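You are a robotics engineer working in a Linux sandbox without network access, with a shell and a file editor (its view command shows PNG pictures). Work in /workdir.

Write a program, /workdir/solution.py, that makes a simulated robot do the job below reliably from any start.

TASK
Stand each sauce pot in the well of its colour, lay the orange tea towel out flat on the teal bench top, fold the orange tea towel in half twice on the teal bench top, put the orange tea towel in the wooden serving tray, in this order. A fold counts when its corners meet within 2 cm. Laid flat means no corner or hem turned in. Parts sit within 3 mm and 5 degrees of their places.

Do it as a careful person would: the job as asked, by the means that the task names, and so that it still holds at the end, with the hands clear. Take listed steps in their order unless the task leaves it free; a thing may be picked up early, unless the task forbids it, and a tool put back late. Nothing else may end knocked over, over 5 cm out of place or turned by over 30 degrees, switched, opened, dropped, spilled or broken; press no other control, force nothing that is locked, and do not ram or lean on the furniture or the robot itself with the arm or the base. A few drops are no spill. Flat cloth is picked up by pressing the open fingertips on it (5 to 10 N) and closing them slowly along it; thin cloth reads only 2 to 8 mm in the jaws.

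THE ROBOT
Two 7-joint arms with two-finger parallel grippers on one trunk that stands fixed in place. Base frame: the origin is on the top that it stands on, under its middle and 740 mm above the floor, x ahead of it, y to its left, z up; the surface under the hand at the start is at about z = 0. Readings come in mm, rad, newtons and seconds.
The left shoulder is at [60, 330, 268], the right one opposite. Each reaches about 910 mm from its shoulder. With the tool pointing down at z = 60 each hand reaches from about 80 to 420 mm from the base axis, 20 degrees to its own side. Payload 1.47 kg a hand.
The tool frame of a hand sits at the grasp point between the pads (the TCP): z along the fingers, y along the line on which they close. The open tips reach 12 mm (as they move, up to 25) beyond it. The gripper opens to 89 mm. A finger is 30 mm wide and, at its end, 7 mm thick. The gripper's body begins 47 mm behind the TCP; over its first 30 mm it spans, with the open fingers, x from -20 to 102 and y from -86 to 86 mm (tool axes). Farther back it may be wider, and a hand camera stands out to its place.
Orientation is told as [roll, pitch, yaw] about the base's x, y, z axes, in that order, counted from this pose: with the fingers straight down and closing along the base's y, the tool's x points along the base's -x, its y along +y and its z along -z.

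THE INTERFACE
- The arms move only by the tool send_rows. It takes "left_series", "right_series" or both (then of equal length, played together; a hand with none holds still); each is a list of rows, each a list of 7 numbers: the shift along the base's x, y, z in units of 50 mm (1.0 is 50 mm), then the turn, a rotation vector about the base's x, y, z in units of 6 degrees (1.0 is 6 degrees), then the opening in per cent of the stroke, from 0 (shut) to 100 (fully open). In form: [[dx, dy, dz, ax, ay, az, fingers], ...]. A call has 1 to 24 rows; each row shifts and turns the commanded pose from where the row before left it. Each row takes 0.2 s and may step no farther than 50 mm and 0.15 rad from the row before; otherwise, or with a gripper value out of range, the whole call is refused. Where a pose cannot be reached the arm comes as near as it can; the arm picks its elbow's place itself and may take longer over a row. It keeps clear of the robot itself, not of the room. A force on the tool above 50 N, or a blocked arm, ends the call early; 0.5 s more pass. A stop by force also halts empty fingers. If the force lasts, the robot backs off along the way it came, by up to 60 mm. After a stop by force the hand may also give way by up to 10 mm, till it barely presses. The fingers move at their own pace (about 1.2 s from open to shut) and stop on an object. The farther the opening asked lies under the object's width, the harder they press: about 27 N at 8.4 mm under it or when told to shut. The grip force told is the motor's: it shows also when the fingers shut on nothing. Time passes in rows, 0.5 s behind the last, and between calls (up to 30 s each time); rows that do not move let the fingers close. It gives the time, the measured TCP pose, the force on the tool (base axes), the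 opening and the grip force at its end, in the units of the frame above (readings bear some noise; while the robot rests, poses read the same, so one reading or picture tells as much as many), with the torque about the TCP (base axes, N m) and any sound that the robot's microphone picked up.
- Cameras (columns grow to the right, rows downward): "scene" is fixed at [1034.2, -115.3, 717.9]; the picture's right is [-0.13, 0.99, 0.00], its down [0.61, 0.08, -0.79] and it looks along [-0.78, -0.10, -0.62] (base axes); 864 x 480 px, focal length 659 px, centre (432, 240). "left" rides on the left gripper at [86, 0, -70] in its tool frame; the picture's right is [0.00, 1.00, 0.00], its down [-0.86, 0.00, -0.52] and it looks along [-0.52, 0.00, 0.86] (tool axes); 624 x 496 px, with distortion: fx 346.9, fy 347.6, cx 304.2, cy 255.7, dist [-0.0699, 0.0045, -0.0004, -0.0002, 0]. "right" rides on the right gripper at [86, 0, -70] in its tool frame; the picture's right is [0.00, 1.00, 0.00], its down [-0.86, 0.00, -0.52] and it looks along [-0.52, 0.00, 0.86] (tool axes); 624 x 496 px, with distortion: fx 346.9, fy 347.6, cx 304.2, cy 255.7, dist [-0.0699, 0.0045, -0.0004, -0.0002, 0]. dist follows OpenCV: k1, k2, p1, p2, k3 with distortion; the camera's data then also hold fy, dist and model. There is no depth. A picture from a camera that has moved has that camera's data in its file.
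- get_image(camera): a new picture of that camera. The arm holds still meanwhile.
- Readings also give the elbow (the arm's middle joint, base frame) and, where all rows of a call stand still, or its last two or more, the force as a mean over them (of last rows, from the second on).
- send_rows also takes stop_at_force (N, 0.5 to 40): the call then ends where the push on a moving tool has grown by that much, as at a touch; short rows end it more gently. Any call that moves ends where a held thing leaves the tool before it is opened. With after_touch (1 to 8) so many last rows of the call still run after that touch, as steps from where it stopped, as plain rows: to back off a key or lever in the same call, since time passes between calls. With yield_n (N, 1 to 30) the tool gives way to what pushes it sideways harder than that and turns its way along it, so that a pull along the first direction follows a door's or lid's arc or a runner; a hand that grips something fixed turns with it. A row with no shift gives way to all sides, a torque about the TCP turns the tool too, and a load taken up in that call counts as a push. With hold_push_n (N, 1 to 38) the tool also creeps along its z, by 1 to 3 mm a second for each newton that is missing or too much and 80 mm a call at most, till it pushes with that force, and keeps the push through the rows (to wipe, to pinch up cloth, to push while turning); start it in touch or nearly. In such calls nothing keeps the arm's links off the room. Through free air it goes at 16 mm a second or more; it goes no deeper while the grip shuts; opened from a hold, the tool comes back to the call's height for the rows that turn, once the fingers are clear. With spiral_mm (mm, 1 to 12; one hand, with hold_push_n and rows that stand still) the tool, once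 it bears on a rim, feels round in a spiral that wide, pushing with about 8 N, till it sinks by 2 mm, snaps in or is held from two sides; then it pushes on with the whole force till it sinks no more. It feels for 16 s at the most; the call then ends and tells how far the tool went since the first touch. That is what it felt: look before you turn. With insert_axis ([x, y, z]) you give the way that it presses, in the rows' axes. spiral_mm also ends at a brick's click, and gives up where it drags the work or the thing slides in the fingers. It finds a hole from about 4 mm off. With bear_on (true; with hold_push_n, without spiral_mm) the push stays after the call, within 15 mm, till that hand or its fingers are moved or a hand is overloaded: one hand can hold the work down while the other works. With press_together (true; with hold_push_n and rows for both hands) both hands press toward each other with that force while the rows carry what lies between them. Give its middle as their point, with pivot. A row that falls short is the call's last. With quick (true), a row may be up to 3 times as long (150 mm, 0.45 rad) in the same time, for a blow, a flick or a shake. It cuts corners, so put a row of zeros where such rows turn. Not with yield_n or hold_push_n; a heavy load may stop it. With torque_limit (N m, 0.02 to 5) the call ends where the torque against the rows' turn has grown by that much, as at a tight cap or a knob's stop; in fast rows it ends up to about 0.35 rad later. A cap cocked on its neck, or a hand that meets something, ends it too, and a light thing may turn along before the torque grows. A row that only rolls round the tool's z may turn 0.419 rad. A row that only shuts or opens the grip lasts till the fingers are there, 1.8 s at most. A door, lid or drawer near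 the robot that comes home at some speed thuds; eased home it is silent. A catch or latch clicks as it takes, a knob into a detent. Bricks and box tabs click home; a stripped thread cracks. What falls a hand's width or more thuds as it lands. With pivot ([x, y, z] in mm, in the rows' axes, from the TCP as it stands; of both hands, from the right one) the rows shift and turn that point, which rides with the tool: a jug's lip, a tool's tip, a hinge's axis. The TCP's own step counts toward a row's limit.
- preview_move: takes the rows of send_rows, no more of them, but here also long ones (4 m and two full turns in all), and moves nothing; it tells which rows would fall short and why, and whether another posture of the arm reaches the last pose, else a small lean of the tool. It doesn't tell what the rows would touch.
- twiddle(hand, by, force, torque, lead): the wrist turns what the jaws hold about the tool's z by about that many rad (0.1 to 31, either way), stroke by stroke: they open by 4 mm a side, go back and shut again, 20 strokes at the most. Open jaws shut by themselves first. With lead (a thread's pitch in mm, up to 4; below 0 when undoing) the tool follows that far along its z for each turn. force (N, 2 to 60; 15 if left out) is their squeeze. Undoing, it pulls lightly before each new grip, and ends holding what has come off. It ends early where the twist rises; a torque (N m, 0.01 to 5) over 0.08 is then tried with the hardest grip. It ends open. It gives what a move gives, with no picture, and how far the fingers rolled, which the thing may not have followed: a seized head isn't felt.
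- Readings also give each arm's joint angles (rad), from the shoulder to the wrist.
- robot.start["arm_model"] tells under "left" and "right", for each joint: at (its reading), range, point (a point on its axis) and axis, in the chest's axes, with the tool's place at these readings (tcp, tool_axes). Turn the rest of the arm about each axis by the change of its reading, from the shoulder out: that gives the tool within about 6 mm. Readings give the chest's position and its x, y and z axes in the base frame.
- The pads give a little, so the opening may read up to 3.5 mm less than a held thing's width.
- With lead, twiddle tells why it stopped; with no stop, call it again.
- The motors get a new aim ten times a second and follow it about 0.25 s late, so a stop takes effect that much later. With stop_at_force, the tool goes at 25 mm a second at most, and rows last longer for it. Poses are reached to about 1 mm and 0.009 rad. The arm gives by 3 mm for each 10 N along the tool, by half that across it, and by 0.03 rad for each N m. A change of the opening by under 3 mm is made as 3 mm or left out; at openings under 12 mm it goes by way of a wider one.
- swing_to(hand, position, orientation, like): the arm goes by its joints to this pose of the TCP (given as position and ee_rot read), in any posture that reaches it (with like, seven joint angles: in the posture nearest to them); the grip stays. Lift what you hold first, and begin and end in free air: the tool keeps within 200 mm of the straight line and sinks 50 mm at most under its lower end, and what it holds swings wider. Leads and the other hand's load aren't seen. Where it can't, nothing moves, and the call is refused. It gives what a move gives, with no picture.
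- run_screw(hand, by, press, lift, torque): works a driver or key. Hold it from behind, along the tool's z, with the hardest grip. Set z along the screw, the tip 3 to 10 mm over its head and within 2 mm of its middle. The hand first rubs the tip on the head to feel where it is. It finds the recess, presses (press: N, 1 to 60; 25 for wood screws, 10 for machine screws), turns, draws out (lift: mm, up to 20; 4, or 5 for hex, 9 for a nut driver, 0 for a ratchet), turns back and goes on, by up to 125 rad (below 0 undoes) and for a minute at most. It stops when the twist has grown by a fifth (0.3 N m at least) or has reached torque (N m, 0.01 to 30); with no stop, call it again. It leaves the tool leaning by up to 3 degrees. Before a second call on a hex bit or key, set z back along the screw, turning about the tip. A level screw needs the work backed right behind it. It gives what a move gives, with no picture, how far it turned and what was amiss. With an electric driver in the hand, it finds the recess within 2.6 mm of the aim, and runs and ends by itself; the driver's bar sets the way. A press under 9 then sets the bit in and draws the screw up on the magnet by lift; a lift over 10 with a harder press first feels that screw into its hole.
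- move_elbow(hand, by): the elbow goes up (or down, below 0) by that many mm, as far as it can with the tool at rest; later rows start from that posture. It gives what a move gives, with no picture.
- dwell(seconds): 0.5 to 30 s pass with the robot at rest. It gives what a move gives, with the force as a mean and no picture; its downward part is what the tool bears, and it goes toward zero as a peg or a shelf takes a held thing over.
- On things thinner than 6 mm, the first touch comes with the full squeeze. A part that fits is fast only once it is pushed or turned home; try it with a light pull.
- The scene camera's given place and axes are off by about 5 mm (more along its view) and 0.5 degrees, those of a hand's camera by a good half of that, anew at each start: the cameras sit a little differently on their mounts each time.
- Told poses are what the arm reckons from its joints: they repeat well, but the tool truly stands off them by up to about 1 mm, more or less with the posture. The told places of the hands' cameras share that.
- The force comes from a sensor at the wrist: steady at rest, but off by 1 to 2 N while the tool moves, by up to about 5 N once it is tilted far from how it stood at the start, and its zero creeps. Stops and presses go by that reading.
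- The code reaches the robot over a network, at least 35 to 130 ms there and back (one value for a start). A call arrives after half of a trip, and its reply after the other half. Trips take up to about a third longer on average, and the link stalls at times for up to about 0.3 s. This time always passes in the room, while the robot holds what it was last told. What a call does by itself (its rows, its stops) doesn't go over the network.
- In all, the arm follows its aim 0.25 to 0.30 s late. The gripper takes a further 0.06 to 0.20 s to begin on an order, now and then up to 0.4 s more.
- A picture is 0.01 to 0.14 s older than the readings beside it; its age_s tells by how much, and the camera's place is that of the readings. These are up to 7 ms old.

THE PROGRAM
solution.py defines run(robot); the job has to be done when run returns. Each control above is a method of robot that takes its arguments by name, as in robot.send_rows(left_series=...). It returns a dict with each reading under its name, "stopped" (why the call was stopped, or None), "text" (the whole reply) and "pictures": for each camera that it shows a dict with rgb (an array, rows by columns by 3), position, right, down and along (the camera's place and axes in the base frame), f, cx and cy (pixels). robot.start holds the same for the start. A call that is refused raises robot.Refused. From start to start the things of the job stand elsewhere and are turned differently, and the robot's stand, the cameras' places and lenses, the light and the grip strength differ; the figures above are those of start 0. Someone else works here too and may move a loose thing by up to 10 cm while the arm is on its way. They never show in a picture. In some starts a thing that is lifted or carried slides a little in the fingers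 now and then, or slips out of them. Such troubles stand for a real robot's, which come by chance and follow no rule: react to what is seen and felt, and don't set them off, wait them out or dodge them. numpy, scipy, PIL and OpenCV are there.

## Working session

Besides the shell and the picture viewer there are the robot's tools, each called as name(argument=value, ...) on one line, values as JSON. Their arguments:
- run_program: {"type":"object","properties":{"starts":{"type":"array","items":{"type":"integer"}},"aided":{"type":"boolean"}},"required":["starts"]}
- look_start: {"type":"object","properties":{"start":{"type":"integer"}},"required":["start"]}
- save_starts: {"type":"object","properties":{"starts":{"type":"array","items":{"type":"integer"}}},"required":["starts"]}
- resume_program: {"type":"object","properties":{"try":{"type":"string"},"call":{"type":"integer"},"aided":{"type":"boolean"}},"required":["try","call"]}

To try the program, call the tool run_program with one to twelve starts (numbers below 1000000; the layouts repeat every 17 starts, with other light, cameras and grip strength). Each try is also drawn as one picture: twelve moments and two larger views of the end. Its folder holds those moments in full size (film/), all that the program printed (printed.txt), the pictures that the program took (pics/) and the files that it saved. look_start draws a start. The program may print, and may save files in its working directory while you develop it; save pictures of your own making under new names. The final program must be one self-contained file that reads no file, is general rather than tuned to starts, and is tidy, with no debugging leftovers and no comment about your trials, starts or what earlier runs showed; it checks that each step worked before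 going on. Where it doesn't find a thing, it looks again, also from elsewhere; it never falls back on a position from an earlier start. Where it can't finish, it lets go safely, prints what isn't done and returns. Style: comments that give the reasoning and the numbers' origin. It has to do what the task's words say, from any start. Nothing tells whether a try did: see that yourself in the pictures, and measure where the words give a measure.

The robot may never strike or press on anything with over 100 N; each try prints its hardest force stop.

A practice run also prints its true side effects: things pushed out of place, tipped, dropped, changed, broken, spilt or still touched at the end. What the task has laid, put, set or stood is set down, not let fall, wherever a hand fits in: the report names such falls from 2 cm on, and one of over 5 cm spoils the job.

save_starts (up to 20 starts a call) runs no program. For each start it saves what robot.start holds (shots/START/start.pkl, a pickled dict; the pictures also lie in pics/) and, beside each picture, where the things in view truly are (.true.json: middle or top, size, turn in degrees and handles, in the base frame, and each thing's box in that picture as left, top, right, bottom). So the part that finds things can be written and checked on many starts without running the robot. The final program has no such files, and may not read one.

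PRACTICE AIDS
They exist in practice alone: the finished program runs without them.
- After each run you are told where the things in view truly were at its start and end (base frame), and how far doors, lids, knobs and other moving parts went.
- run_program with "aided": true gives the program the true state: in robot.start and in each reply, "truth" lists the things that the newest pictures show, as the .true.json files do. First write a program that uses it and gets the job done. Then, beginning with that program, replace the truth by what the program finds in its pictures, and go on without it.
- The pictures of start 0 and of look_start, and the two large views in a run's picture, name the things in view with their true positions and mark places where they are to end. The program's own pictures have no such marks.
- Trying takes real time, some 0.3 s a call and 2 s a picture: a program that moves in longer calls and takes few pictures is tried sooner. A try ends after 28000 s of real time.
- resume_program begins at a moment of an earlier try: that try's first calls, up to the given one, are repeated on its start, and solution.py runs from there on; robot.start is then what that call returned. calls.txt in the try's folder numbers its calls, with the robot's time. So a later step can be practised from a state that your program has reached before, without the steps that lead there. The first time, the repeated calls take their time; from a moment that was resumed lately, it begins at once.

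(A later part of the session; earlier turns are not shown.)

View /workdir/v/a.png

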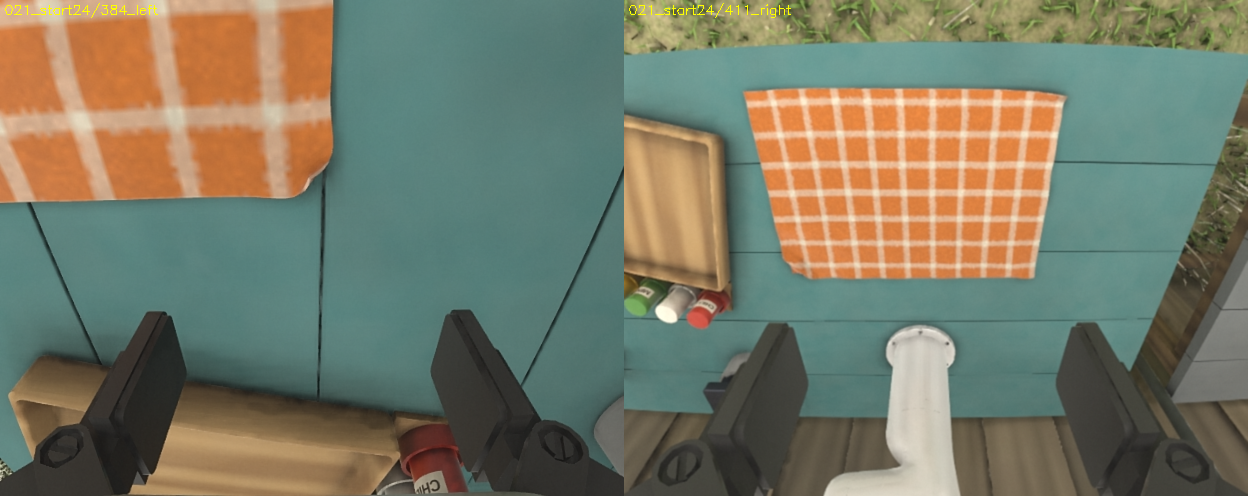

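```bash
cd /workdir; wc -l dev/p*.py dev/dbg.py dev/xl.py; cat dev/p0_core.py
```

```text
  350 dev/p0_core.py
  217 dev/p1_see.py
  108 dev/p1t_see.py
  226 dev/p2_room.py
  396 dev/p3_pots.py
  523 dev/p4_towel.py
   16 dev/pl.py
   21 dev/pv.py
   63 dev/dbg.py
   22 dev/xl.py
 1942 total
import itertools
from collections import namedtuple
from functools import cached_property

import cv2
import numpy as np
from scipy import ndimage, optimize, signal
from scipy.spatial.transform import Rotation

HANDS = ("left", "right")
UP = np.array([0.0, 0.0, 1.0])
TOOL_DOWN = np.diag([-1.0, 1.0, -1.0])   # tool axes at roll = pitch = yaw = 0
TEAL = np.array([0.345, 0.51, 0.51])     # the bench's colour in a neutral picture
STROKE = 89.0                            # mm between the fully open fingers


class GiveUp(Exception):
    """A step cannot be finished; the message says what is not done."""


# ----------------------------------------------------------------- geometry

def unit(v):
    return np.asarray(v, float) / max(np.linalg.norm(v), 1e-9)


def dist(a, b):
    return float(np.linalg.norm(np.subtract(a, b)))


def heading(v):
    return float(np.degrees(np.arctan2(v[1], v[0])))


def direction(degrees):
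    return np.stack([np.cos(np.radians(degrees)), np.sin(np.radians(degrees))], axis=-1)


def left_of(v):
    return np.stack([-v[..., 1], v[..., 0]], axis=-1)


def wrap(degrees):
    return (degrees + 180.0) % 360.0 - 180.0


def at(xy, z):
    """Points from their x, y (any further coordinate is dropped) and a height."""
    xy = np.asarray(xy, float)[..., :2]
    return np.concatenate([xy, np.broadcast_to(z, xy.shape[:-1])[..., None]], axis=-1)


def climb(score, start, span):
    """The best point of `score` within `span` of `start`, by ever finer grids."""
    square = np.array(list(itertools.product(range(-6, 7), repeat=2)), float)
    for step in (span / 6, span / 24, span / 96):
        places = start + step * square
        scores = score(places)
        start = places[scores.argmax()]
    return start, float(scores.max())


class Pose:
    """A tool pose: the TCP, the yaw and the lean, in degrees. The camera sits on the
    side opposite to direction(yaw) and looks that way. The lean tells how far the
    fingers point away from straight down: toward direction(yaw), and to its left."""

    def __init__(self, p, yaw, lean=(0.0, 0.0)):
        self.p, self.yaw, self.lean = np.array(p, float), float(yaw), np.array(lean, float)

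    @classmethod
    def leaning(cls, p, yaw, level):
        """The same, with the lean given as a vector in the base's x and y."""
        return cls(p, yaw, (np.dot(level, direction(yaw)), np.dot(level, direction(yaw + 90))))

    @classmethod
    def of(cls, p, axes):
        level = np.degrees(np.arccos(np.clip(-axes[2, 2], -1, 1))) * unit(axes[:2, 2])
        upright = (cls(p, 0.0, level).axes @ TOOL_DOWN).T @ axes
        return cls.leaning(p, heading(-upright[:2, 0]), level)

    @property
    def axes(self):
        tilt = Rotation.from_rotvec([self.lean[1], -self.lean[0], 0.0], degrees=True)
        return (Rotation.from_euler("z", self.yaw, degrees=True) * tilt).as_matrix() @ TOOL_DOWN

    def moved(self, shift):
        return Pose(self.p + shift, self.yaw, self.lean)

    def to(self, p):
        return Pose(p, self.yaw, self.lean)

    def toward(self, other, s):
        return Pose(self.p + s * (other.p - self.p), self.yaw + s * (other.yaw - self.yaw),
                    self.lean + s * (other.lean - self.lean))


class View:
    """One picture with its camera model."""

    def __init__(self, picture, mount=np.zeros(6)):
        self.picture = picture
        self.rgb = np.ascontiguousarray(picture["rgb"])
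        told = np.array([picture[k] for k in ("right", "down", "along")], float).T
        # `mount` is how far the camera truly sits off its told place, in its own axes.
        self.origin = np.array(picture["position"], float) + told @ mount[:3]
        self.axes = told @ Rotation.from_rotvec(mount[3:], degrees=True).as_matrix()
        self.K = np.array([[picture["f"], 0, picture["cx"]],
                           [0, picture.get("fy", picture["f"]), picture["cy"]], [0, 0, 1.0]])
        self.lens = np.array(picture.get("dist", np.zeros(5)), float)

    def project(self, points):
        """Pixels of base-frame points; far outside the picture for those not in front."""
        points = np.asarray(points, float)
        c = (points.reshape(-1, 3) - self.origin) @ self.axes
        x, y = (c[:, :2] / np.maximum(c[:, 2:], 1e-3)).T
        r2 = np.minimum(x * x + y * y, 3.0)   # the lens polynomial holds only in the picture
        k1, k2, p1, p2, k3 = self.lens[:5]
        radial = 1 + r2 * (k1 + r2 * (k2 + r2 * k3))
        u = x * radial + 2 * p1 * x * y + p2 * (r2 + 2 * x * x)
        v = y * radial + 2 * p2 * x * y + p1 * (r2 + 2 * y * y)
        pixels = np.c_[u, v] * self.K[[0, 1], [0, 1]] + self.K[:2, 2]
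        pixels[c[:, 2] < 1] = -1e4
        return np.clip(pixels, -1e4, 1e4).reshape(points.shape[:-1] + (2,))

    def rays(self, pixels):
        flat = cv2.undistortPoints(np.asarray(pixels, float).reshape(-1, 1, 2), self.K, self.lens)
        rays = np.c_[flat.reshape(-1, 2), np.ones(len(flat))] @ self.axes.T
        return rays / np.linalg.norm(rays, axis=1, keepdims=True)

    def on_level(self, pixels, z):
        """x, y where the pixels' rays meet the level plane at height z."""
        rays = self.rays(pixels)
        reach = (z - self.origin[2]) / np.minimum(rays[:, 2:], -1e-3)
        return (self.origin + rays * reach)[:, :2].reshape(np.shape(pixels))

    def sample(self, image, points):
        """The image's values at base-frame points; 0 outside the picture."""
        pixels = self.project(points).astype(np.float32)
        count = pixels.size // 2
        block = np.resize(pixels, (count // 1024 + 1, 1024, 2))   # remap limits a side's length
        values = cv2.remap(np.asarray(image, np.float32), block, None, cv2.INTER_LINEAR)
        return values.reshape(block.size // 2, -1)[:count].reshape(pixels.shape[:-1] + image.shape[2:])

    @cached_property
    def colour(self):
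        """The picture, smoothed and scaled so that the bench has its usual teal:
        that takes out each camera's brightness and colour cast."""
        rgb = cv2.GaussianBlur(self.rgb.astype(np.float32) / 255.0, (0, 0), 0.7)
        h, s, v = cv2.split(cv2.cvtColor(rgb, cv2.COLOR_RGB2HSV))
        bench = (h > 140) & (h < 220) & (s > 0.15) & (v > 0.25)
        if bench.mean() < 0.02:
            return rgb
        return rgb * (TEAL / np.median(rgb[bench], axis=0)).astype(np.float32)

    @cached_property
    def mask(self):
        """Pixels by material. Each limit lies between the hues of the balanced
        materials: chilli 5, towel 24, wood 33, mango 44, mint 109, bench 180."""
        h, s, v = cv2.split(cv2.cvtColor(self.colour, cv2.COLOR_RGB2HSV))
        return {"teal": (h > 150) & (h < 210) & (s > 0.14) & (v > 0.16),
                "red": ((h < 13) | (h > 345)) & (s > 0.42) & (v > 0.2),
                "yellow": (h > 38) & (h < 66) & (s > 0.46) & (v > 0.3),
                "green": (h > 90) & (h < 135) & (s > 0.28) & (v > 0.18),
                "white": (s < 0.13) & (v > 0.48),
                "wood": (h > 27) & (h < 38) & (s > 0.33) & (s < 0.56) & (v > 0.2),
                "orange": (h > 13) & (h < 29) & (s > 0.5) & (v > 0.2),
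                "cloth": (h > 10) & (h < 70) & (s > 0.1) & (v > 0.42) | (h > 10) & (h < 40) & (s > 0.33) & (v > 0.15),
                "dark": (s < 0.2) & (v < 0.36)}


# ------------------------------------------------------------------- motion

class Chain:
    """One arm's joints, from arm_model. The robot follows rows with the least turn of
    its joints, so that the elbow drifts aside; the same rule here foretells where to."""

    def __init__(self, model, chest):
        self.points, self.axes = chest + model["point"], np.array(model["axis"])
        self.zero, self.range = np.array(model["at"]), np.array(model["range"])
        self.tcp, self.tool = chest + model["tcp"], np.array(model["tool_axes"]).T

    def state(self, joints):
        """A point on each joint's axis, these axes, the TCP and the tool's axes."""
        turn, shift, points, axes = np.eye(3), np.zeros(3), [], []
        for point, axis, angle in zip(self.points, self.axes, joints - self.zero):
            points.append(turn @ point + shift)
            axes.append(turn @ axis)
            step = cv2.Rodrigues(axis * angle)[0]
            turn, shift = turn @ step, shift + turn @ (point - step @ point)
        return np.array(points), np.array(axes), turn @ self.tcp + shift, turn @ self.tool

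    def solve(self, joints, p, tool):
        """The nearest joints for a tool pose close by, and the way in which they can
        turn without moving the tool. 300 mm count as much as a radian."""
        for _ in range(2):
            points, axes, tcp, now = self.state(joints)
            rates = np.c_[np.cross(axes, tcp - points) / 300, axes].T
            error = np.r_[(p - tcp) / 300, cv2.Rodrigues(tool @ now.T)[0][:, 0]]
            joints = joints + rates.T @ np.linalg.solve(rates @ rates.T + 1e-4 * np.eye(6), error)
        return joints, np.linalg.svd(rates)[2][6]

    def follow(self, joints, poses):
        track = [joints]
        for pose in poses:
            track.append(self.solve(track[-1], pose.p, pose.axes)[0])
        return np.array(track)

    def swivels(self, joints, stray):
        """Other postures with the same tool pose, as far as a swing by the joints takes
        the tool no more than `stray` mm off its place."""
        held = self.state(joints)[2:]
        for sign in (1, -1):
            there, free = self.solve(joints, *held)
            way = sign * free
            for _ in range(6):
                there, free = self.solve(there + 0.25 * way, *held)
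                way = free * np.sign(free @ way)
                if dist(self.state((joints + there) / 2)[2], held[0]) > stray:
                    break
                yield there


class Arms:
    """Both arms: keeps the latest readings and turns way points into rows."""

    def __init__(self, robot):
        self.robot, self.now = robot, robot.start
        model = robot.start["arm_model"]
        chest = np.array(robot.start["chest position"], float)
        self.chain = {h: Chain(model[h], chest) for h in HANDS}
        self.shoulder = {h: self.chain[h].points[0] for h in HANDS}
        # The two arms count their joints about the upright in opposite senses.
        self.sense = {h: np.sign(model[h]["axis"][0][2]) for h in HANDS}
        self.gap = {h: float(robot.start[h + "_opening"]) for h in HANDS}
        self.mount = {camera: np.zeros(6) for camera in HANDS + ("scene",)}

    def note(self, reply):
        self.now = {**self.now, **reply}
        return reply

    def bearing(self, hand, p):
        return heading(np.subtract(p[:2], self.shoulder[hand][:2]))

    def twist(self, hand, pose):
        """The wrist's turn from the middle of its range, where the camera is on the
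        side away from the shoulder. The joint ends at 175 degrees either way."""
        return wrap(pose.yaw - self.bearing(hand, pose.p) - 180.0)

    def unwound(self, hand, pose):
        """The pose with its yaw counted from that middle: between two such yaws the wrist
        does not cross its stop."""
        return Pose(pose.p, self.bearing(hand, pose.p) + 180.0 + self.twist(hand, pose), pose.lean)

    def pose(self, hand):
        """The measured pose, its yaw counted on through the wrist joint's turn."""
        axes = Rotation.from_euler("xyz", self.now[hand + "_ee_rot"]).as_matrix() @ TOOL_DOWN
        pose = Pose.of(self.now[hand + "_position"], axes)
        joint = -self.sense[hand] * np.degrees(self.joints(hand)[6])
        near = self.bearing(hand, pose.p) + 180.0 + joint
        pose.yaw = near + wrap(pose.yaw - near)
        return pose

    def joints(self, hand):
        return np.array(self.now[hand + "_joint angles"], float)

    def opening(self, hand):
        return float(self.now[hand + "_opening"])

    def force(self, hand):
        return np.array(self.now[hand + "_contact_force"], float)

    def rows(self, paths, step, row_turn=0.14):
        """Rows through the way points, the hands keeping in time with each other; the
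        interface allows 50 mm and 0.15 rad a row."""
        paths = {h: [p] if isinstance(p, Pose) else list(p) for h, p in paths.items()}
        here = {h: self.pose(h) for h in paths}
        series = {h: [] for h in paths}
        for k in range(max(map(len, paths.values()), default=0)):
            there, count = {}, 1
            for h, path in paths.items():
                goal = there[h] = self.unwound(h, path[min(k, len(path) - 1)])
                turn = np.radians(np.hypot(goal.yaw - here[h].yaw, dist(goal.lean, here[h].lean)))
                count = max(count, int(np.ceil(dist(goal.p, here[h].p) / step)),
                            int(np.ceil(turn / row_turn)))
            for h in paths:
                way = [here[h].toward(there[h], s) for s in np.linspace(0, 1, count + 1)]
                for a, b in zip(way, way[1:]):
                    turn = Rotation.from_matrix(b.axes @ a.axes.T).as_rotvec(degrees=True)
                    series[h].append([*((b.p - a.p) / 50.0), *(turn / 6.0), self.percent(h)])
            here = there
        return {h: np.array(rows).tolist() for h, rows in series.items()}

    def percent(self, hand):
        return float(np.clip(100.0 * self.gap[hand] / STROKE, 0.0, 100.0))

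    def send(self, series, **options):
        """Plays rows, 24 to a call; returns why they were stopped, or None."""
        for k in range(0, max(map(len, series.values()), default=0), 24):
            part = {h + "_series": rows[k:k + 24] for h, rows in series.items()}
            stopped = self.note(self.robot.send_rows(**part, **options))["stopped"]
            if stopped:
                return stopped
        return None

    def move(self, paths, step=48.0, **options):
        return self.send(self.rows(paths, step), **options)

    def reaches(self, paths):
        """Asks the robot whether it could follow these way points from where it is."""
        series = self.rows(paths, step=400.0, row_turn=1.5)
        try:
            reply = self.robot.preview_move(**{h + "_series": r for h, r in series.items()})
        except self.robot.Refused:
            return False
        return "short" not in reply["text"]

    def off(self, hand, goal):
        """How far the hand is from a pose, in mm; a degree counts as a millimetre."""
        here = self.pose(hand)
        turn = Rotation.from_matrix(goal.axes @ here.axes.T).magnitude()
        return dist(here.p, goal.p) + float(np.degrees(turn))

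    def settle(self, hand, goal):
        """A move ends up to 1 mm off its aim; a short step takes most of that out."""
        for _ in range(2):
            if self.off(hand, goal) > 0.6:
                self.move({hand: goal})

    def grip(self, gaps):
        self.gap.update(gaps)
        return self.send({h: [[0.0] * 6 + [self.percent(h)]] for h in gaps})

    def look(self, camera):
        reply = self.note(self.robot.get_image(camera=camera))
        return View(reply["pictures"][camera], self.mount[camera])

    def swing(self, hand, pose, like=None):
        """Goes by the joints, by default to a plain posture: elbow up, wrist near its
        middle. Tells whether the robot did so."""
        if like is None:
            turn = self.sense[hand] * np.radians([self.bearing(hand, pose.p), -self.twist(hand, pose)])
            like = [turn[0], -0.2, 0.0, 1.9, 0.0, 1.4, turn[1]]
        angles = Rotation.from_matrix(pose.axes @ TOOL_DOWN.T).as_euler("xyz")
        try:
            reply = self.robot.swing_to(hand=hand, position=pose.p.tolist(),
                                        orientation=angles.tolist(), like=[float(a) for a in like])
        except self.robot.Refused:
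            return False
        return not self.note(reply)["stopped"]
```

```bash
cd /workdir; cat dev/p4_towel.py
```

```text
# ------------------------------------------------------------ handling cloth

AHEAD = np.array([1.0, 0.0])
EDGE_GAP, HEM_IN, END_IN = 40.0, 14.0, 21.0
TIP_GAP = 44.0
STROKE_OUT = 45.0
SLOPE = 1.1   # mm along the bench for each mm down while laying: the cloth stays taut


class ClothHands(PotJob):
    """Pinching, lifting and laying. The lead hand is the one on the towel's side of
    the bench, the aid is the other. Places are those of the fingertips."""

    def choose_sides(self):
        if not self.heap:
            self.survey()
        if not self.heap:
            raise GiveUp("the towel was not found")
        self.lead = "right" if self.heap[0][1] < self.tray.middle[1] else "left"
        self.aid = other(self.lead)
        self.side = np.array([0.0, np.sign(self.shoulder[self.lead][1])])
        self.yaw = heading(-self.side)   # both hands close across the towel's length
        self.last_seen, self.heap = np.array(self.heap[0][:2]), []
        self.middle = self.work_area()

    def tips(self, hand):
        pose = self.pose(hand)
        return pose.p + tip_length(self.opening(hand)) * pose.axes[:, 2]

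    def tips_at(self, hand, place, yaw, gap=0.0):
        """The pose with the fingertips there that leans least, from or toward the shoulder.
        The robot keeps a hand 190 mm from the other arm's shoulder."""
        if (dist(place[:2], self.shoulder[other(hand)][:2]) < (200 if place[2] > 130 else 188)
                or dist(place[:2], self.shoulder[hand][:2]) < 135):
            return None
        outward = direction(self.bearing(hand, place))
        best, least = None, np.inf
        for lean in sorted(range(-44, 57, 4), key=abs):
            if abs(lean) >= least:
                break
            pose = Pose.leaning(np.zeros(3), yaw, lean * outward)
            pose = pose.to(place - tip_length(gap) * pose.axes[:, 2])
            # Two hands on one cloth cannot stop to swivel, so the elbow needs room to drift.
            cost = abs(lean) + max(0.0, REAR_PLANNED + 70 - self.rear(hand, pose)) / 2
            if cost < least and self.in_reach(hand, pose):
                best, least = pose, cost
        return best

    @staticmethod
    def lay_path(middle, way, short=0.0):
        """Where a long hem's middle goes to lay the towel round `middle`; `way` is 1 for
        a drag away from the robot and -1 for one toward it. If the drag is cut `short`,
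        the last of the cloth is lowered in a fold, and only the trailing hem lies well."""
        end = middle + way * (SHORT / 2 - 10) * AHEAD
        start, end = end - way * SLOPE * 260 * AHEAD, end - way * short * AHEAD
        return [at(start, 265), at(end, 5 + short / SLOPE), at(end, 5)][:3 if short else 2]

    def work_area(self):
        """The middle of the best place for the flat towel: inside the bench, clear of
        the tray and the arms' feet, and in easy reach of both hands."""
        def cramp(middle):
            flat = rectangle(middle, 0, np.array([SHORT, LONG]))
            start = self.lay_path(middle, -1)[0][:2]
            swept = np.concatenate([np.linspace(p - LONG / 2 * self.side, p + LONG / 2 * self.side, 9)
                                    for p in np.linspace(start, middle - SHORT / 2 * AHEAD, 5)])
            margins = (depth_in(self.bench, flat).min() + 20, self.room_at(at(swept, 5)),
                       depth_in(self.bench, start) + 25, depth_in(self.bench, middle + 260 * self.side) + 20)
            return sum(max(0.0, 55 - m) ** 2 for m in margins) / 40

        def strain(middle):
            points = self.lay_path(middle, -1) + self.lay_path(middle + 30 * AHEAD, 1)
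            goals = [(hand, point + at(s * self.side, 0)) for point in points + [points[1] - at(STROKE_OUT * AHEAD, 0)]
                     for hand, s in ((self.aid, -178), (self.lead, 170), (self.lead, 235))]
            goals += [(hand, at(middle + s * self.side + x * AHEAD, z)) for x in (-120, 120) for z in (5, 70)
                      for hand, s in ((self.aid, -178), (self.lead, 178))]
            goals += [(self.lead, at(middle + x * AHEAD, 5)) for x in (-70, 70)]
            poses = [self.tips_at(hand, place, self.yaw) for hand, place in goals]
            return sum(60 if p is None else np.linalg.norm(p.lean) / (4 if p.p[2] < 150 else 8) for p in poses)

        places = [p for p in self.bench_places(15.0) if p[0] > 280 and -30 < p @ self.side < 520
                  and depth_in(self.bench, p) > SHORT / 2]
        costs = np.array([cramp(p) for p in places])
        best, least = None, np.inf
        for k in np.argsort(costs):
            if costs[k] >= least:
                break
            total = costs[k] + strain(places[k])
            best, least = (places[k], total) if total < least else (best, least)
        if best is None:
            raise GiveUp("no room was found to spread the towel")
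        LOG("area", 1, best, least, cramp(best))
        return best

    def tip_poses(self, paths):
        """Poses that take the fingertips through way points, given for each hand as
        (place, yaw); None if one of them is out of reach."""
        here = {h: np.r_[self.tips(h), self.pose(h).yaw] for h in paths}
        poses = {h: [] for h in paths}
        for goals in zip(*paths.values()):
            there = {h: np.r_[p, self.unwound(h, Pose(p, yaw)).yaw] for h, (p, yaw) in zip(paths, goals)}
            # The lean that keeps a pose in reach changes along the way.
            count = int(max(dist(here[h], there[h]) for h in paths) / 70) + 1
            for h in paths:
                poses[h] += [self.tips_at(h, x[:3], x[3], self.gap[h]) for x in np.linspace(here[h], there[h], count + 1)[1:]]
            here = there
        return poses if all(map(all, poses.values())) else None

    def go(self, paths, step=48.0, **options):
        """Moves the fingertips through such way points; tells whether they got there. An
        elbow is not swivelled while the cloth may be taut between the hands."""
        poses = self.tip_poses(paths)
        if poses is None:
            LOG("   UNREACHABLE", [(h, [p for p, _ in path]) for h, path in paths.items()])
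            return False
        for hand in poses:
            if not self.has_cloth(other(hand)):
                self.prepare(hand, poses[hand])
        return not self.move(poses, step, **options) and all(self.off(h, poses[h][-1]) < 15 for h in poses)

    def haul(self, paths, step=48.0):
        """The same with cloth in the hands; tells also whether they still have it."""
        return self.go(paths, step) and all(map(self.has_cloth, paths))

    def lift(self, hands, z, step=30.0):
        return self.go({h: [(at(self.tips(h), max(z, self.tips(h)[2])), self.pose(h).yaw)] for h in hands}, step)

    def has_cloth(self, hand):
        return self.gap[hand] == 0 and self.opening(hand) > 1.2   # one layer reads 2.5 mm

    def stand_off(self, hand):
        """Takes an empty hand just out of the towel's space, toward its own side."""
        outward = self.side if hand == self.lead else -self.side
        place = at((420, self.last_seen[1]) + 370 * outward, 230)
        if (self.tips(hand) - place)[:2] @ outward < -20:
            self.gap[hand] = EDGE_GAP
            goal = self.tips_at(hand, place, self.yaw, EDGE_GAP)
            if goal is None or not self.travel(hand, goal):
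                self.park(hand)

    def see_from(self, hand, place, distance, yaw=180.0, z=2.0):
        """The towel's outline from above that place; by default with the picture's long
        side along the towel's length."""
        self.gap[hand] = STROKE
        for turn, lean in itertools.product((0, 20, -20, 45, -45), (0, 12, -12, -24, -36)):
            twist = wrap(yaw + turn - self.bearing(hand, place) - 180)
            pose = self.viewpoint(hand, at(place, z), distance, twist, lean)
            if self.in_reach(hand, pose) and self.clearance(pose, STROKE) > 10 and self.travel(hand, pose):
                return self.outline_now(hand, z)
        self.park(hand)
        return None

    def outline_now(self, hand, z=2.0):
        seen = Outline(self.look(hand), self.bench, self.tray, z)
        LOG("  pic", "#%d" % self.pics, hand, "t", self.now["time"], seen.found and (seen.area / LONG / SHORT, seen.box, seen.gaps, seen.free.mean()), TRUE(self, "towel"))
        return seen if seen.found else None

    def see_towel(self, distance=480.0):
        """The whole towel; it is looked for again if it is not, or only partly, in view."""
        seen = None
        for attempt in range(3):
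            self.stand_off(self.aid)
            seen = self.see_from(self.lead, self.last_seen, distance + 30 * attempt)
            if seen is not None:
                moved, self.last_seen = dist(seen.middle, self.last_seen), seen.middle
                if seen.free.mean() > 0.9 or moved < 25:
                    return seen
            elif attempt < 2:
                self.survey()
                self.choose_sides()
        if seen is None:
            raise GiveUp("the towel was not found")
        return seen

    def pinch_pose(self, hand, place, yaw, gap):
        """The hand just over flat cloth, in reach also 65 mm higher. It may lean a little,
        but only about the line on which it closes, so that both tips press alike."""
        for lean, turn in itertools.product((0, -7, 7, -14, 14, -21, 21), (0, 180)):
            pose = Pose(np.zeros(3), yaw + turn, (lean, 0))
            pose = pose.to(at(place, 8) - tip_length(gap) * pose.axes[:, 2])
            if self.in_reach(hand, pose) and self.in_reach(hand, pose.moved(65 * UP)) and self.clearance(pose, gap) > 3:
                return pose
        return None

    def hover(self, hand, place, yaw, gap):
        """Takes the hand to where its camera sees that place from close by, and looks."""
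        self.gap[hand] = gap
        low = self.pinch_pose(hand, place, yaw, gap)
        if low is None:
            LOG("   no pinch pose", hand, place, yaw)
            return None
        for pose in [low.moved(-height * low.axes[:, 2]) for height in (130, 100)] + [low.moved(65 * UP)]:
            if self.in_reach(hand, pose) and self.travel(hand, pose):
                return self.outline_now(hand)
        return None

    def pinch(self, hand, place, yaw, gap, thick=False):
        """Presses the open tips on the cloth with 7 N and closes them slowly along it.
        A heap is felt for first. Tells whether there is cloth in the jaws."""
        self.gap[hand] = gap
        pose = self.pinch_pose(hand, place, yaw, gap)
        if pose is None or not self.travel(hand, pose.moved(65 * UP)):
            return False
        if thick:
            self.move({hand: pose.moved(30 * UP)}, 25.0)
            self.move({hand: pose}, 6.0, stop_at_force=6.0)
        else:
            self.move({hand: pose}, 20.0)
        gaps = np.r_[[gap] * 5, np.linspace(gap, 0, 5)[1:]]
        self.send({hand: [[0.0] * 6 + [100 * g / STROKE] for g in gaps.tolist()]}, hold_push_n=7.0)
        self.gap[hand] = 0.0
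        LOG("  pinch", hand, place, pose.yaw, pose.lean[0], "->", self.tips(hand), self.opening(hand), self.now["time"])
        if not self.has_cloth(hand):
            self.release([hand])
        return self.has_cloth(hand)

    def release(self, hands, slide=(0.0, 0.0), gap=32.0):
        """Opens the fingers, strokes the pinched ridge out along `slide`, and lifts."""
        self.grip(dict.fromkeys(hands, gap))
        if np.any(slide):
            any(self.go({h: [(self.tips(h) + at(slide, 0) * part, self.pose(h).yaw)] for h in hands}, 16.0) for part in (1.0, 0.5))
        if not self.lift(hands, 85.0, 40.0):
            self.move({h: self.pose(h).moved(-50 * self.pose(h).axes[:, 2]) for h in hands}, 40.0)

    def drop_all(self):
        """Lowers whatever cloth the hands hold, if they can in the work area, and lets go."""
        held = {h: self.tips(h) for h in HANDS if self.gap[h] == 0}
        if not held:
            return
        if any(self.has_cloth(h) and p[2] > 40 for h, p in held.items()):
            shift = at(self.middle - np.mean(list(held.values()), axis=0)[:2], 0)
            self.go({h: [(p + shift, self.pose(h).yaw)] for h, p in held.items()})
        self.go({h: [(at(self.tips(h), min(18.0, p[2])), self.pose(h).yaw)] for h, p in held.items() if self.has_cloth(h)}, 30.0)
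        self.release(held, gap=60.0)


# ------------------------------------------------------ laying the towel flat

def hem_pinch(corner, toward):
    """Where to pinch a corner by the hem that runs toward the given place, and that hem's
    direction and outward normal. One finger stands beside the hem and the other on the
    cloth, so that only a narrow strip is gathered."""
    k = int(np.argmax(np.array(corner.sides) @ (toward - corner.place)))
    hem = corner.sides[k]
    inward = left_of(hem) * (1 - 2 * k)
    return corner.place + END_IN * hem + HEM_IN * inward, hem, -inward


def corner_flaw(corner, toward):
    """Near 0 for a square corner with straight sides, one of which runs toward the place."""
    skew = min(abs(wrap(heading(side) - heading(toward - corner.place))) for side in corner.sides)
    return abs(corner.angle - 90) / 20 + max(0.0, corner.crooked - 1.5) / 2 + skew / 20


class Flatten(ClothHands):
    """Lifted by the two corners of a long hem, the towel hangs flat and can be laid
    flat. In a heap these corners are not to be seen, so gravity finds them: the end
    that trails last is a corner, the end that trails last from a corner is the opposite
    one, and when the towel is laid from these two the other two stick out."""

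    def is_flat(self, seen):
        size = seen.box[2]
        return (seen.area > 0.965 * LONG * SHORT and np.abs(size - (LONG, SHORT)).max() < 14
                and seen.gaps.max() < 12)

    def tip_yaw(self, hand, tip):
        """The yaw at which the hand can pinch a tip, as nearly across it as may be; else None."""
        yaw = heading(tip.spot - tip.place)
        if hand == self.aid:
            yaw = self.yaw + np.clip(wrap(yaw + 180 - self.yaw), -50, 50)
        return next((yaw + turn for turn in (0, 25, -25, 50, -50, 75, -75)
                     if self.pinch_pose(hand, tip.spot, yaw + turn, TIP_GAP)), None)

    def best_end(self, seen):
        """Of the ends that the lead hand can pinch, the way to the one that sticks out
        most; a square corner counts for more."""
        def merit(way):
            tip = seen.tip(way)
            if self.tip_yaw(self.lead, tip) is None:
                return -np.inf
            square = any(dist(c.place, tip.place) < 15 and abs(c.angle - 85) < 20 for c in seen.corners)
            return dist(tip.place, seen.middle) + 40 * square + 30 * tip.plain + self.chance.uniform(0, 25)

        return max(direction(np.arange(0.0, 360.0, 20.0)), key=merit)

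    def take_end(self, hand, seen, way):
        """Pinches the towel across the end that lies farthest along `way`."""
        tip = seen.tip(way)
        yaw = self.tip_yaw(hand, tip)
        seen = None if yaw is None else self.hover(hand, tip.spot, yaw, TIP_GAP)
        if seen is None:
            return False
        LOG("  end", hand, tip, seen.tip(way, tip.place))
        tip = seen.tip(way, tip.place)
        yaw = self.tip_yaw(hand, tip)
        return yaw is not None and (tip.plain or hand == self.lead) and self.pinch(hand, tip.spot, yaw, TIP_GAP, thick=True)

    def trail(self):
        """The lead hand lifts the towel clear, over the aid's end of the work area, and
        lays most of it out toward its own side."""
        hand, middle = self.lead, self.middle
        start, turned = middle - 240 * self.side, self.yaw - 60 * self.side[1]
        self.last_seen = start
        self.stand_off(self.aid)
        via = (self.tips(hand)[:2] + start) / 2
        via[0] = max(via[0], middle[0])
        return (self.lift([hand], 60.0) and self.has_cloth(hand)
                and self.haul({hand: [(at(via, 400), turned), (at(start, 480), turned)]})
                and self.haul({hand: [(at(middle + 195 * self.side, 165), self.yaw)]}, 35.0))

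    def take_corner(self, hand, corner, toward):
        """Pinches a corner by its hem. Returns how the hem's outward side lies to the
        hand's yaw (1 for its left, -1 for its right), or 0 if it was not taken."""
        for close in (False, True):
            spot, hem, outward = hem_pinch(corner, toward)
            yaw = heading(hem if hand == self.lead else -hem)
            if not close:
                seen = self.hover(hand, spot, yaw, EDGE_GAP)
                near = [c for c in (seen.corners if seen else []) if dist(c.place, corner.place) < 25]
                if near:
                    corner = min(near, key=lambda c: dist(c.place, corner.place))
                elif seen is None or np.linalg.norm(seen.points - corner.place, axis=1).min() > 15:
                    return 0
        LOG("  corner", hand, corner.place, corner.angle, corner.crooked, bool(near))
        if not self.pinch(hand, spot, yaw, EDGE_GAP):
            return 0
        return int(np.sign(outward @ direction(yaw + 90)))

    def spread(self, way):
        """Lifts the towel with both hands, draws it taut between them and lays it down
        with a drag along `way`. Tells whether both hands still have it."""
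        middle = self.middle
        span = np.clip(dist(*(self.tips(h)[:2] for h in HANDS)) - 20, 215, 330)
        offset = {self.aid: -178.0, self.lead: span - 178.0}

        def both(points):
            return {h: [(p + at(offset[h] * self.side, 0), self.yaw) for p in points] for h in HANDS}

        if not (self.lift(HANDS, 50.0, 25.0) and self.haul(both([at(middle, 300)]), 35.0)):
            return False
        self.go({self.lead: [(at(middle + 270 * self.side, 300), self.yaw)]}, 10.0, stop_at_force=3.0)
        span = (self.tips(self.lead) - self.tips(self.aid))[:2] @ self.side - 4
        offset[self.lead] = span - 178.0
        LOG("  span", span, way, [self.opening(h) for h in HANDS], self.now["time"])
        DEBUG_LOOK(self)
        self.go({self.lead: [(self.tips(self.lead) - at(35 * self.side, 0), self.yaw)]})   # slack for the swivels
        self.last_seen = middle
        for late, short in sorted(itertools.product(range(15 * (way + 1), 111, 20), range(0, 101, 20)), key=sum):
            path = self.lay_path(middle + way * late * AHEAD, way, short)
            poses = depth_in(self.bench, path[-1]) > 20 and self.tip_poses(both(path))
            if poses:
                LOG("  lay", late, short, [self.prepare(hand, poses[hand]) for hand in HANDS])
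                if self.reaches(self.tip_poses(both(path))):
                    return self.haul(both(path[:1]), 35.0) and self.haul(both(path[1:]), 28.0)
        return False

    def lay_by_hem(self, outward):
        """Lays the towel with the pinched strips' free edges leading, so that they can be
        stroked out flat."""
        way = int(np.sign(outward * direction(self.yaw + 90)[0]))
        if self.spread(way):
            self.release(HANDS, STROKE_OUT * way * AHEAD)

    def long_hem(self, seen):
        """The two corners, the lead's first, that look most like the ends of a long hem."""
        pairs = []
        for a, b in itertools.permutations(seen.corners, 2):
            length = dist(a.place, b.place)
            if 300 < length < LONG + 20 and unit(a.place - b.place) @ self.side > 0.5:
                (p, e, m), (q, f, n) = hem_pinch(a, b.place), hem_pinch(b, a.place)
                if (m @ n > 0 and self.pinch_pose(self.lead, p, heading(e), EDGE_GAP)
                        and self.pinch_pose(self.aid, q, heading(-f), EDGE_GAP)):
                    pairs.append((corner_flaw(a, b.place) + corner_flaw(b, a.place) + abs(length - LONG) / 25, a, b))
        LOG("  pairs", [(c, a.place, b.place) for c, a, b in pairs])
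        # The more of the towel lies open, the surer it is that its corners are real ones.
        limit = 2.0 + 12 * max(0.0, seen.area / (LONG * SHORT) - 0.5)
        return min((p for p in pairs if p[0] < limit), key=lambda p: p[0], default=None)

    def by_opposite_corners(self):
        """From a trailed towel to one laid from a long hem. Where its trailing end lies too
        near to be the opposite corner, the towel is put down; that end is then a better one."""
        seen = self.see_from(self.aid, self.middle - 100 * self.side, 380.0, self.yaw - 45 * self.side[1])
        length = dist(seen.tip(-self.side).place, self.tips(self.lead)[:2]) if seen else 0.0
        LOG("  length", length)
        self.last_seen = self.middle + 60 * self.side
        if length < 300 or not self.take_end(self.aid, seen, -self.side):
            end = max((self.middle + s * self.side for s in range(140, 330, 20)),
                      key=lambda p: min(depth_in(self.bench, p), 70) + p @ self.side / 10)
            self.go({self.lead: [(at(end, 18), self.yaw)]}, 35.0)
            return
        if not self.spread(-1):
            return
        self.release([self.lead], -30 * AHEAD, 45.0)
        held = self.tips(self.aid)[:2]
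        seen = self.see_from(self.lead, self.last_seen + 30 * self.side, 460.0)
        options = [(corner_flaw(c, held) + abs(dist(c.place, held) - 372) / 30, c)
                   for c in (seen.corners if seen else [])
                   if 270 < dist(c.place, held) < LONG and c.place[0] - held[0] > 70]
        LOG("  options", [(f, c.place) for f, c in options])
        outward = options and self.take_corner(self.lead, min(options, key=lambda o: o[0])[1], held)
        if outward:
            self.lay_by_hem(outward)

    def lay_flat(self):
        trailed = False
        for _ in range(16):
            seen = self.see_towel()
            if self.is_flat(seen):
                return seen
            pair = self.long_hem(seen)
            LOG("FLATTEN", "hem" if pair else "trailed" if trailed else "heap", self.now["time"])
            if pair:
                _, a, b = pair
                outward = self.take_corner(self.lead, a, b.place)
                if outward and self.take_corner(self.aid, b, a.place):
                    self.lay_by_hem(outward)
                trailed = False
            else:
                trailed = self.take_end(self.lead, seen, -self.side if trailed else self.best_end(seen)) and self.trail()
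                if trailed:
                    self.by_opposite_corners()
            self.drop_all()
            DEBUG_LIMIT(self)
        raise GiveUp("the towel could not be laid flat")


# ------------------------------------------------- folding and putting it away

class TowelJob(Flatten):
    """A fold is made from its crease: pinched there and lifted, the two halves hang side
    by side, and they stay so when the towel is laid down with a drag."""

    def __init__(self, robot):
        super().__init__(robot)
        self.crease = AHEAD
        self.chance = np.random.default_rng(0)   # so that a repeated try differs a little

    def fold_lengthwise(self, seen):
        middle, yaw, size = seen.box
        along = direction(yaw) * np.sign(direction(yaw) @ self.side)
        for hand, sign in ((self.lead, 1), (self.aid, -1)):
            rim = seen.points[(seen.points - middle) @ along * sign > size[0] / 2 - 60]
            across = (rim - middle) @ left_of(along)
            spot = middle + sign * (size[0] / 2 - 18) * along + (across.min() + across.max()) / 2 * left_of(along)
            if not self.pinch(hand, spot, heading(-along), EDGE_GAP):
                return False
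        held = {h: (self.tips(h), self.pose(h).yaw) for h in HANDS}
        goal = self.middle
        way = left_of(along) * -np.sign(left_of(along)[0])
        if not (self.go({h: [(at(p, 165), y)] for h, (p, y) in held.items()}, 25.0) and all(map(self.has_cloth, HANDS))):
            return False
        DEBUG_LOOK(self)
        end = ((goal - middle) @ way + 67) * way
        if not self.go({h: [(at(p[:2] + end - 170 * way, 150), y), (at(p[:2] + end - 150 * way, 125), y),
                            (at(p[:2] + end, 7), y)] for h, (p, y) in held.items()}, 16.0):
            return False
        self.release(HANDS, 45 * way)
        self.last_seen = middle + end - 67 * way
        return True

    def fold_across(self, seen):
        middle, yaw, size = seen.box
        way = -direction(yaw) * np.sign(direction(yaw) @ self.side)
        hand = self.lead
        if not self.pinch(hand, middle, heading(way) + 90, 50.0):
            return False
        yaw = self.pose(hand).yaw
        if not (self.go({hand: [(at(middle, 235), yaw)]}, 25.0) and self.has_cloth(hand)):
            return False
        DEBUG_LOOK(self)
        if not self.go({hand: [(at(middle - 100 * way, 215), yaw), (at(middle - 80 * way, 190), yaw),
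                               (at(middle + 140 * way, 9), yaw)]}, 16.0):
            return False
        self.release([hand], 45 * way, 36.0)
        self.last_seen, self.crease = middle + 45 * way, way
        return True

    def put_in_tray(self, seen):
        middle, yaw, size = seen.box
        out = direction(yaw) * np.sign(direction(yaw) @ self.crease)
        spot = middle + (size[0] / 2 - 20) * out
        plans = []
        for hand, sign, turn in itertools.product(HANDS, (-1, 1), (90, -90)):
            way = sign * direction(self.tray.yaw)
            take = self.pinch_pose(hand, spot, heading(out) + turn, 50.0)
            yaw = take and take.yaw + heading(way) - heading(out)
            path = [at(self.tray.middle - 105 * way, 300), at(self.tray.middle - 112 * way, 205),
                    at(self.tray.middle + 88 * way, FLOOR_Z + 9)]
            poses = take and [self.tips_at(hand, p, yaw) for p in path]
            if poses and all(poses):
                cost = sum(np.linalg.norm(p.lean) for p in poses + [take]) + 12 * (sign > 0) + abs(self.twist(hand, poses[0]) - self.twist(hand, take)) / 20
                plans.append((cost, hand, take, yaw, path, way))
        if not plans:
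            raise GiveUp("no hand reaches both the towel and the tray")
        _, hand, take, yaw, path, way = min(plans, key=lambda p: p[0])
        LOG("TRAY", hand, spot, take.yaw, yaw, way, _)
        self.park(other(hand))
        if not self.pinch(hand, spot, take.yaw, 50.0):
            return False
        self.go({hand: [(at(spot - 60 * out, 110), take.yaw), (at(spot - 90 * out, 300), take.yaw)]}, 25.0)
        DEBUG_LOOK(self)
        self.travel(hand, self.tips_at(hand, path[0], yaw), 30.0)
        self.go({hand: [(p, yaw) for p in path[1:]]}, 14.0)
        self.release([hand], gap=22.0)
        self.hand = hand
        return True

    def do_towel(self):
        self.choose_sides()
        seen = self.lay_flat()
        LOG("FOLD1", self.now["time"])
        self.fold_lengthwise(seen)
        self.drop_all()
        seen = self.see_towel()
        LOG("FOLD2", self.now["time"])
        self.fold_across(seen)
        self.drop_all()
        seen = self.see_towel(380.0)
        self.put_in_tray(seen)
        self.drop_all()
        self.look_at(self.hand, at(self.tray.middle, 10), 380.0)
        LOG("END", self.now["time"], TRUE(self, "towel"))
```

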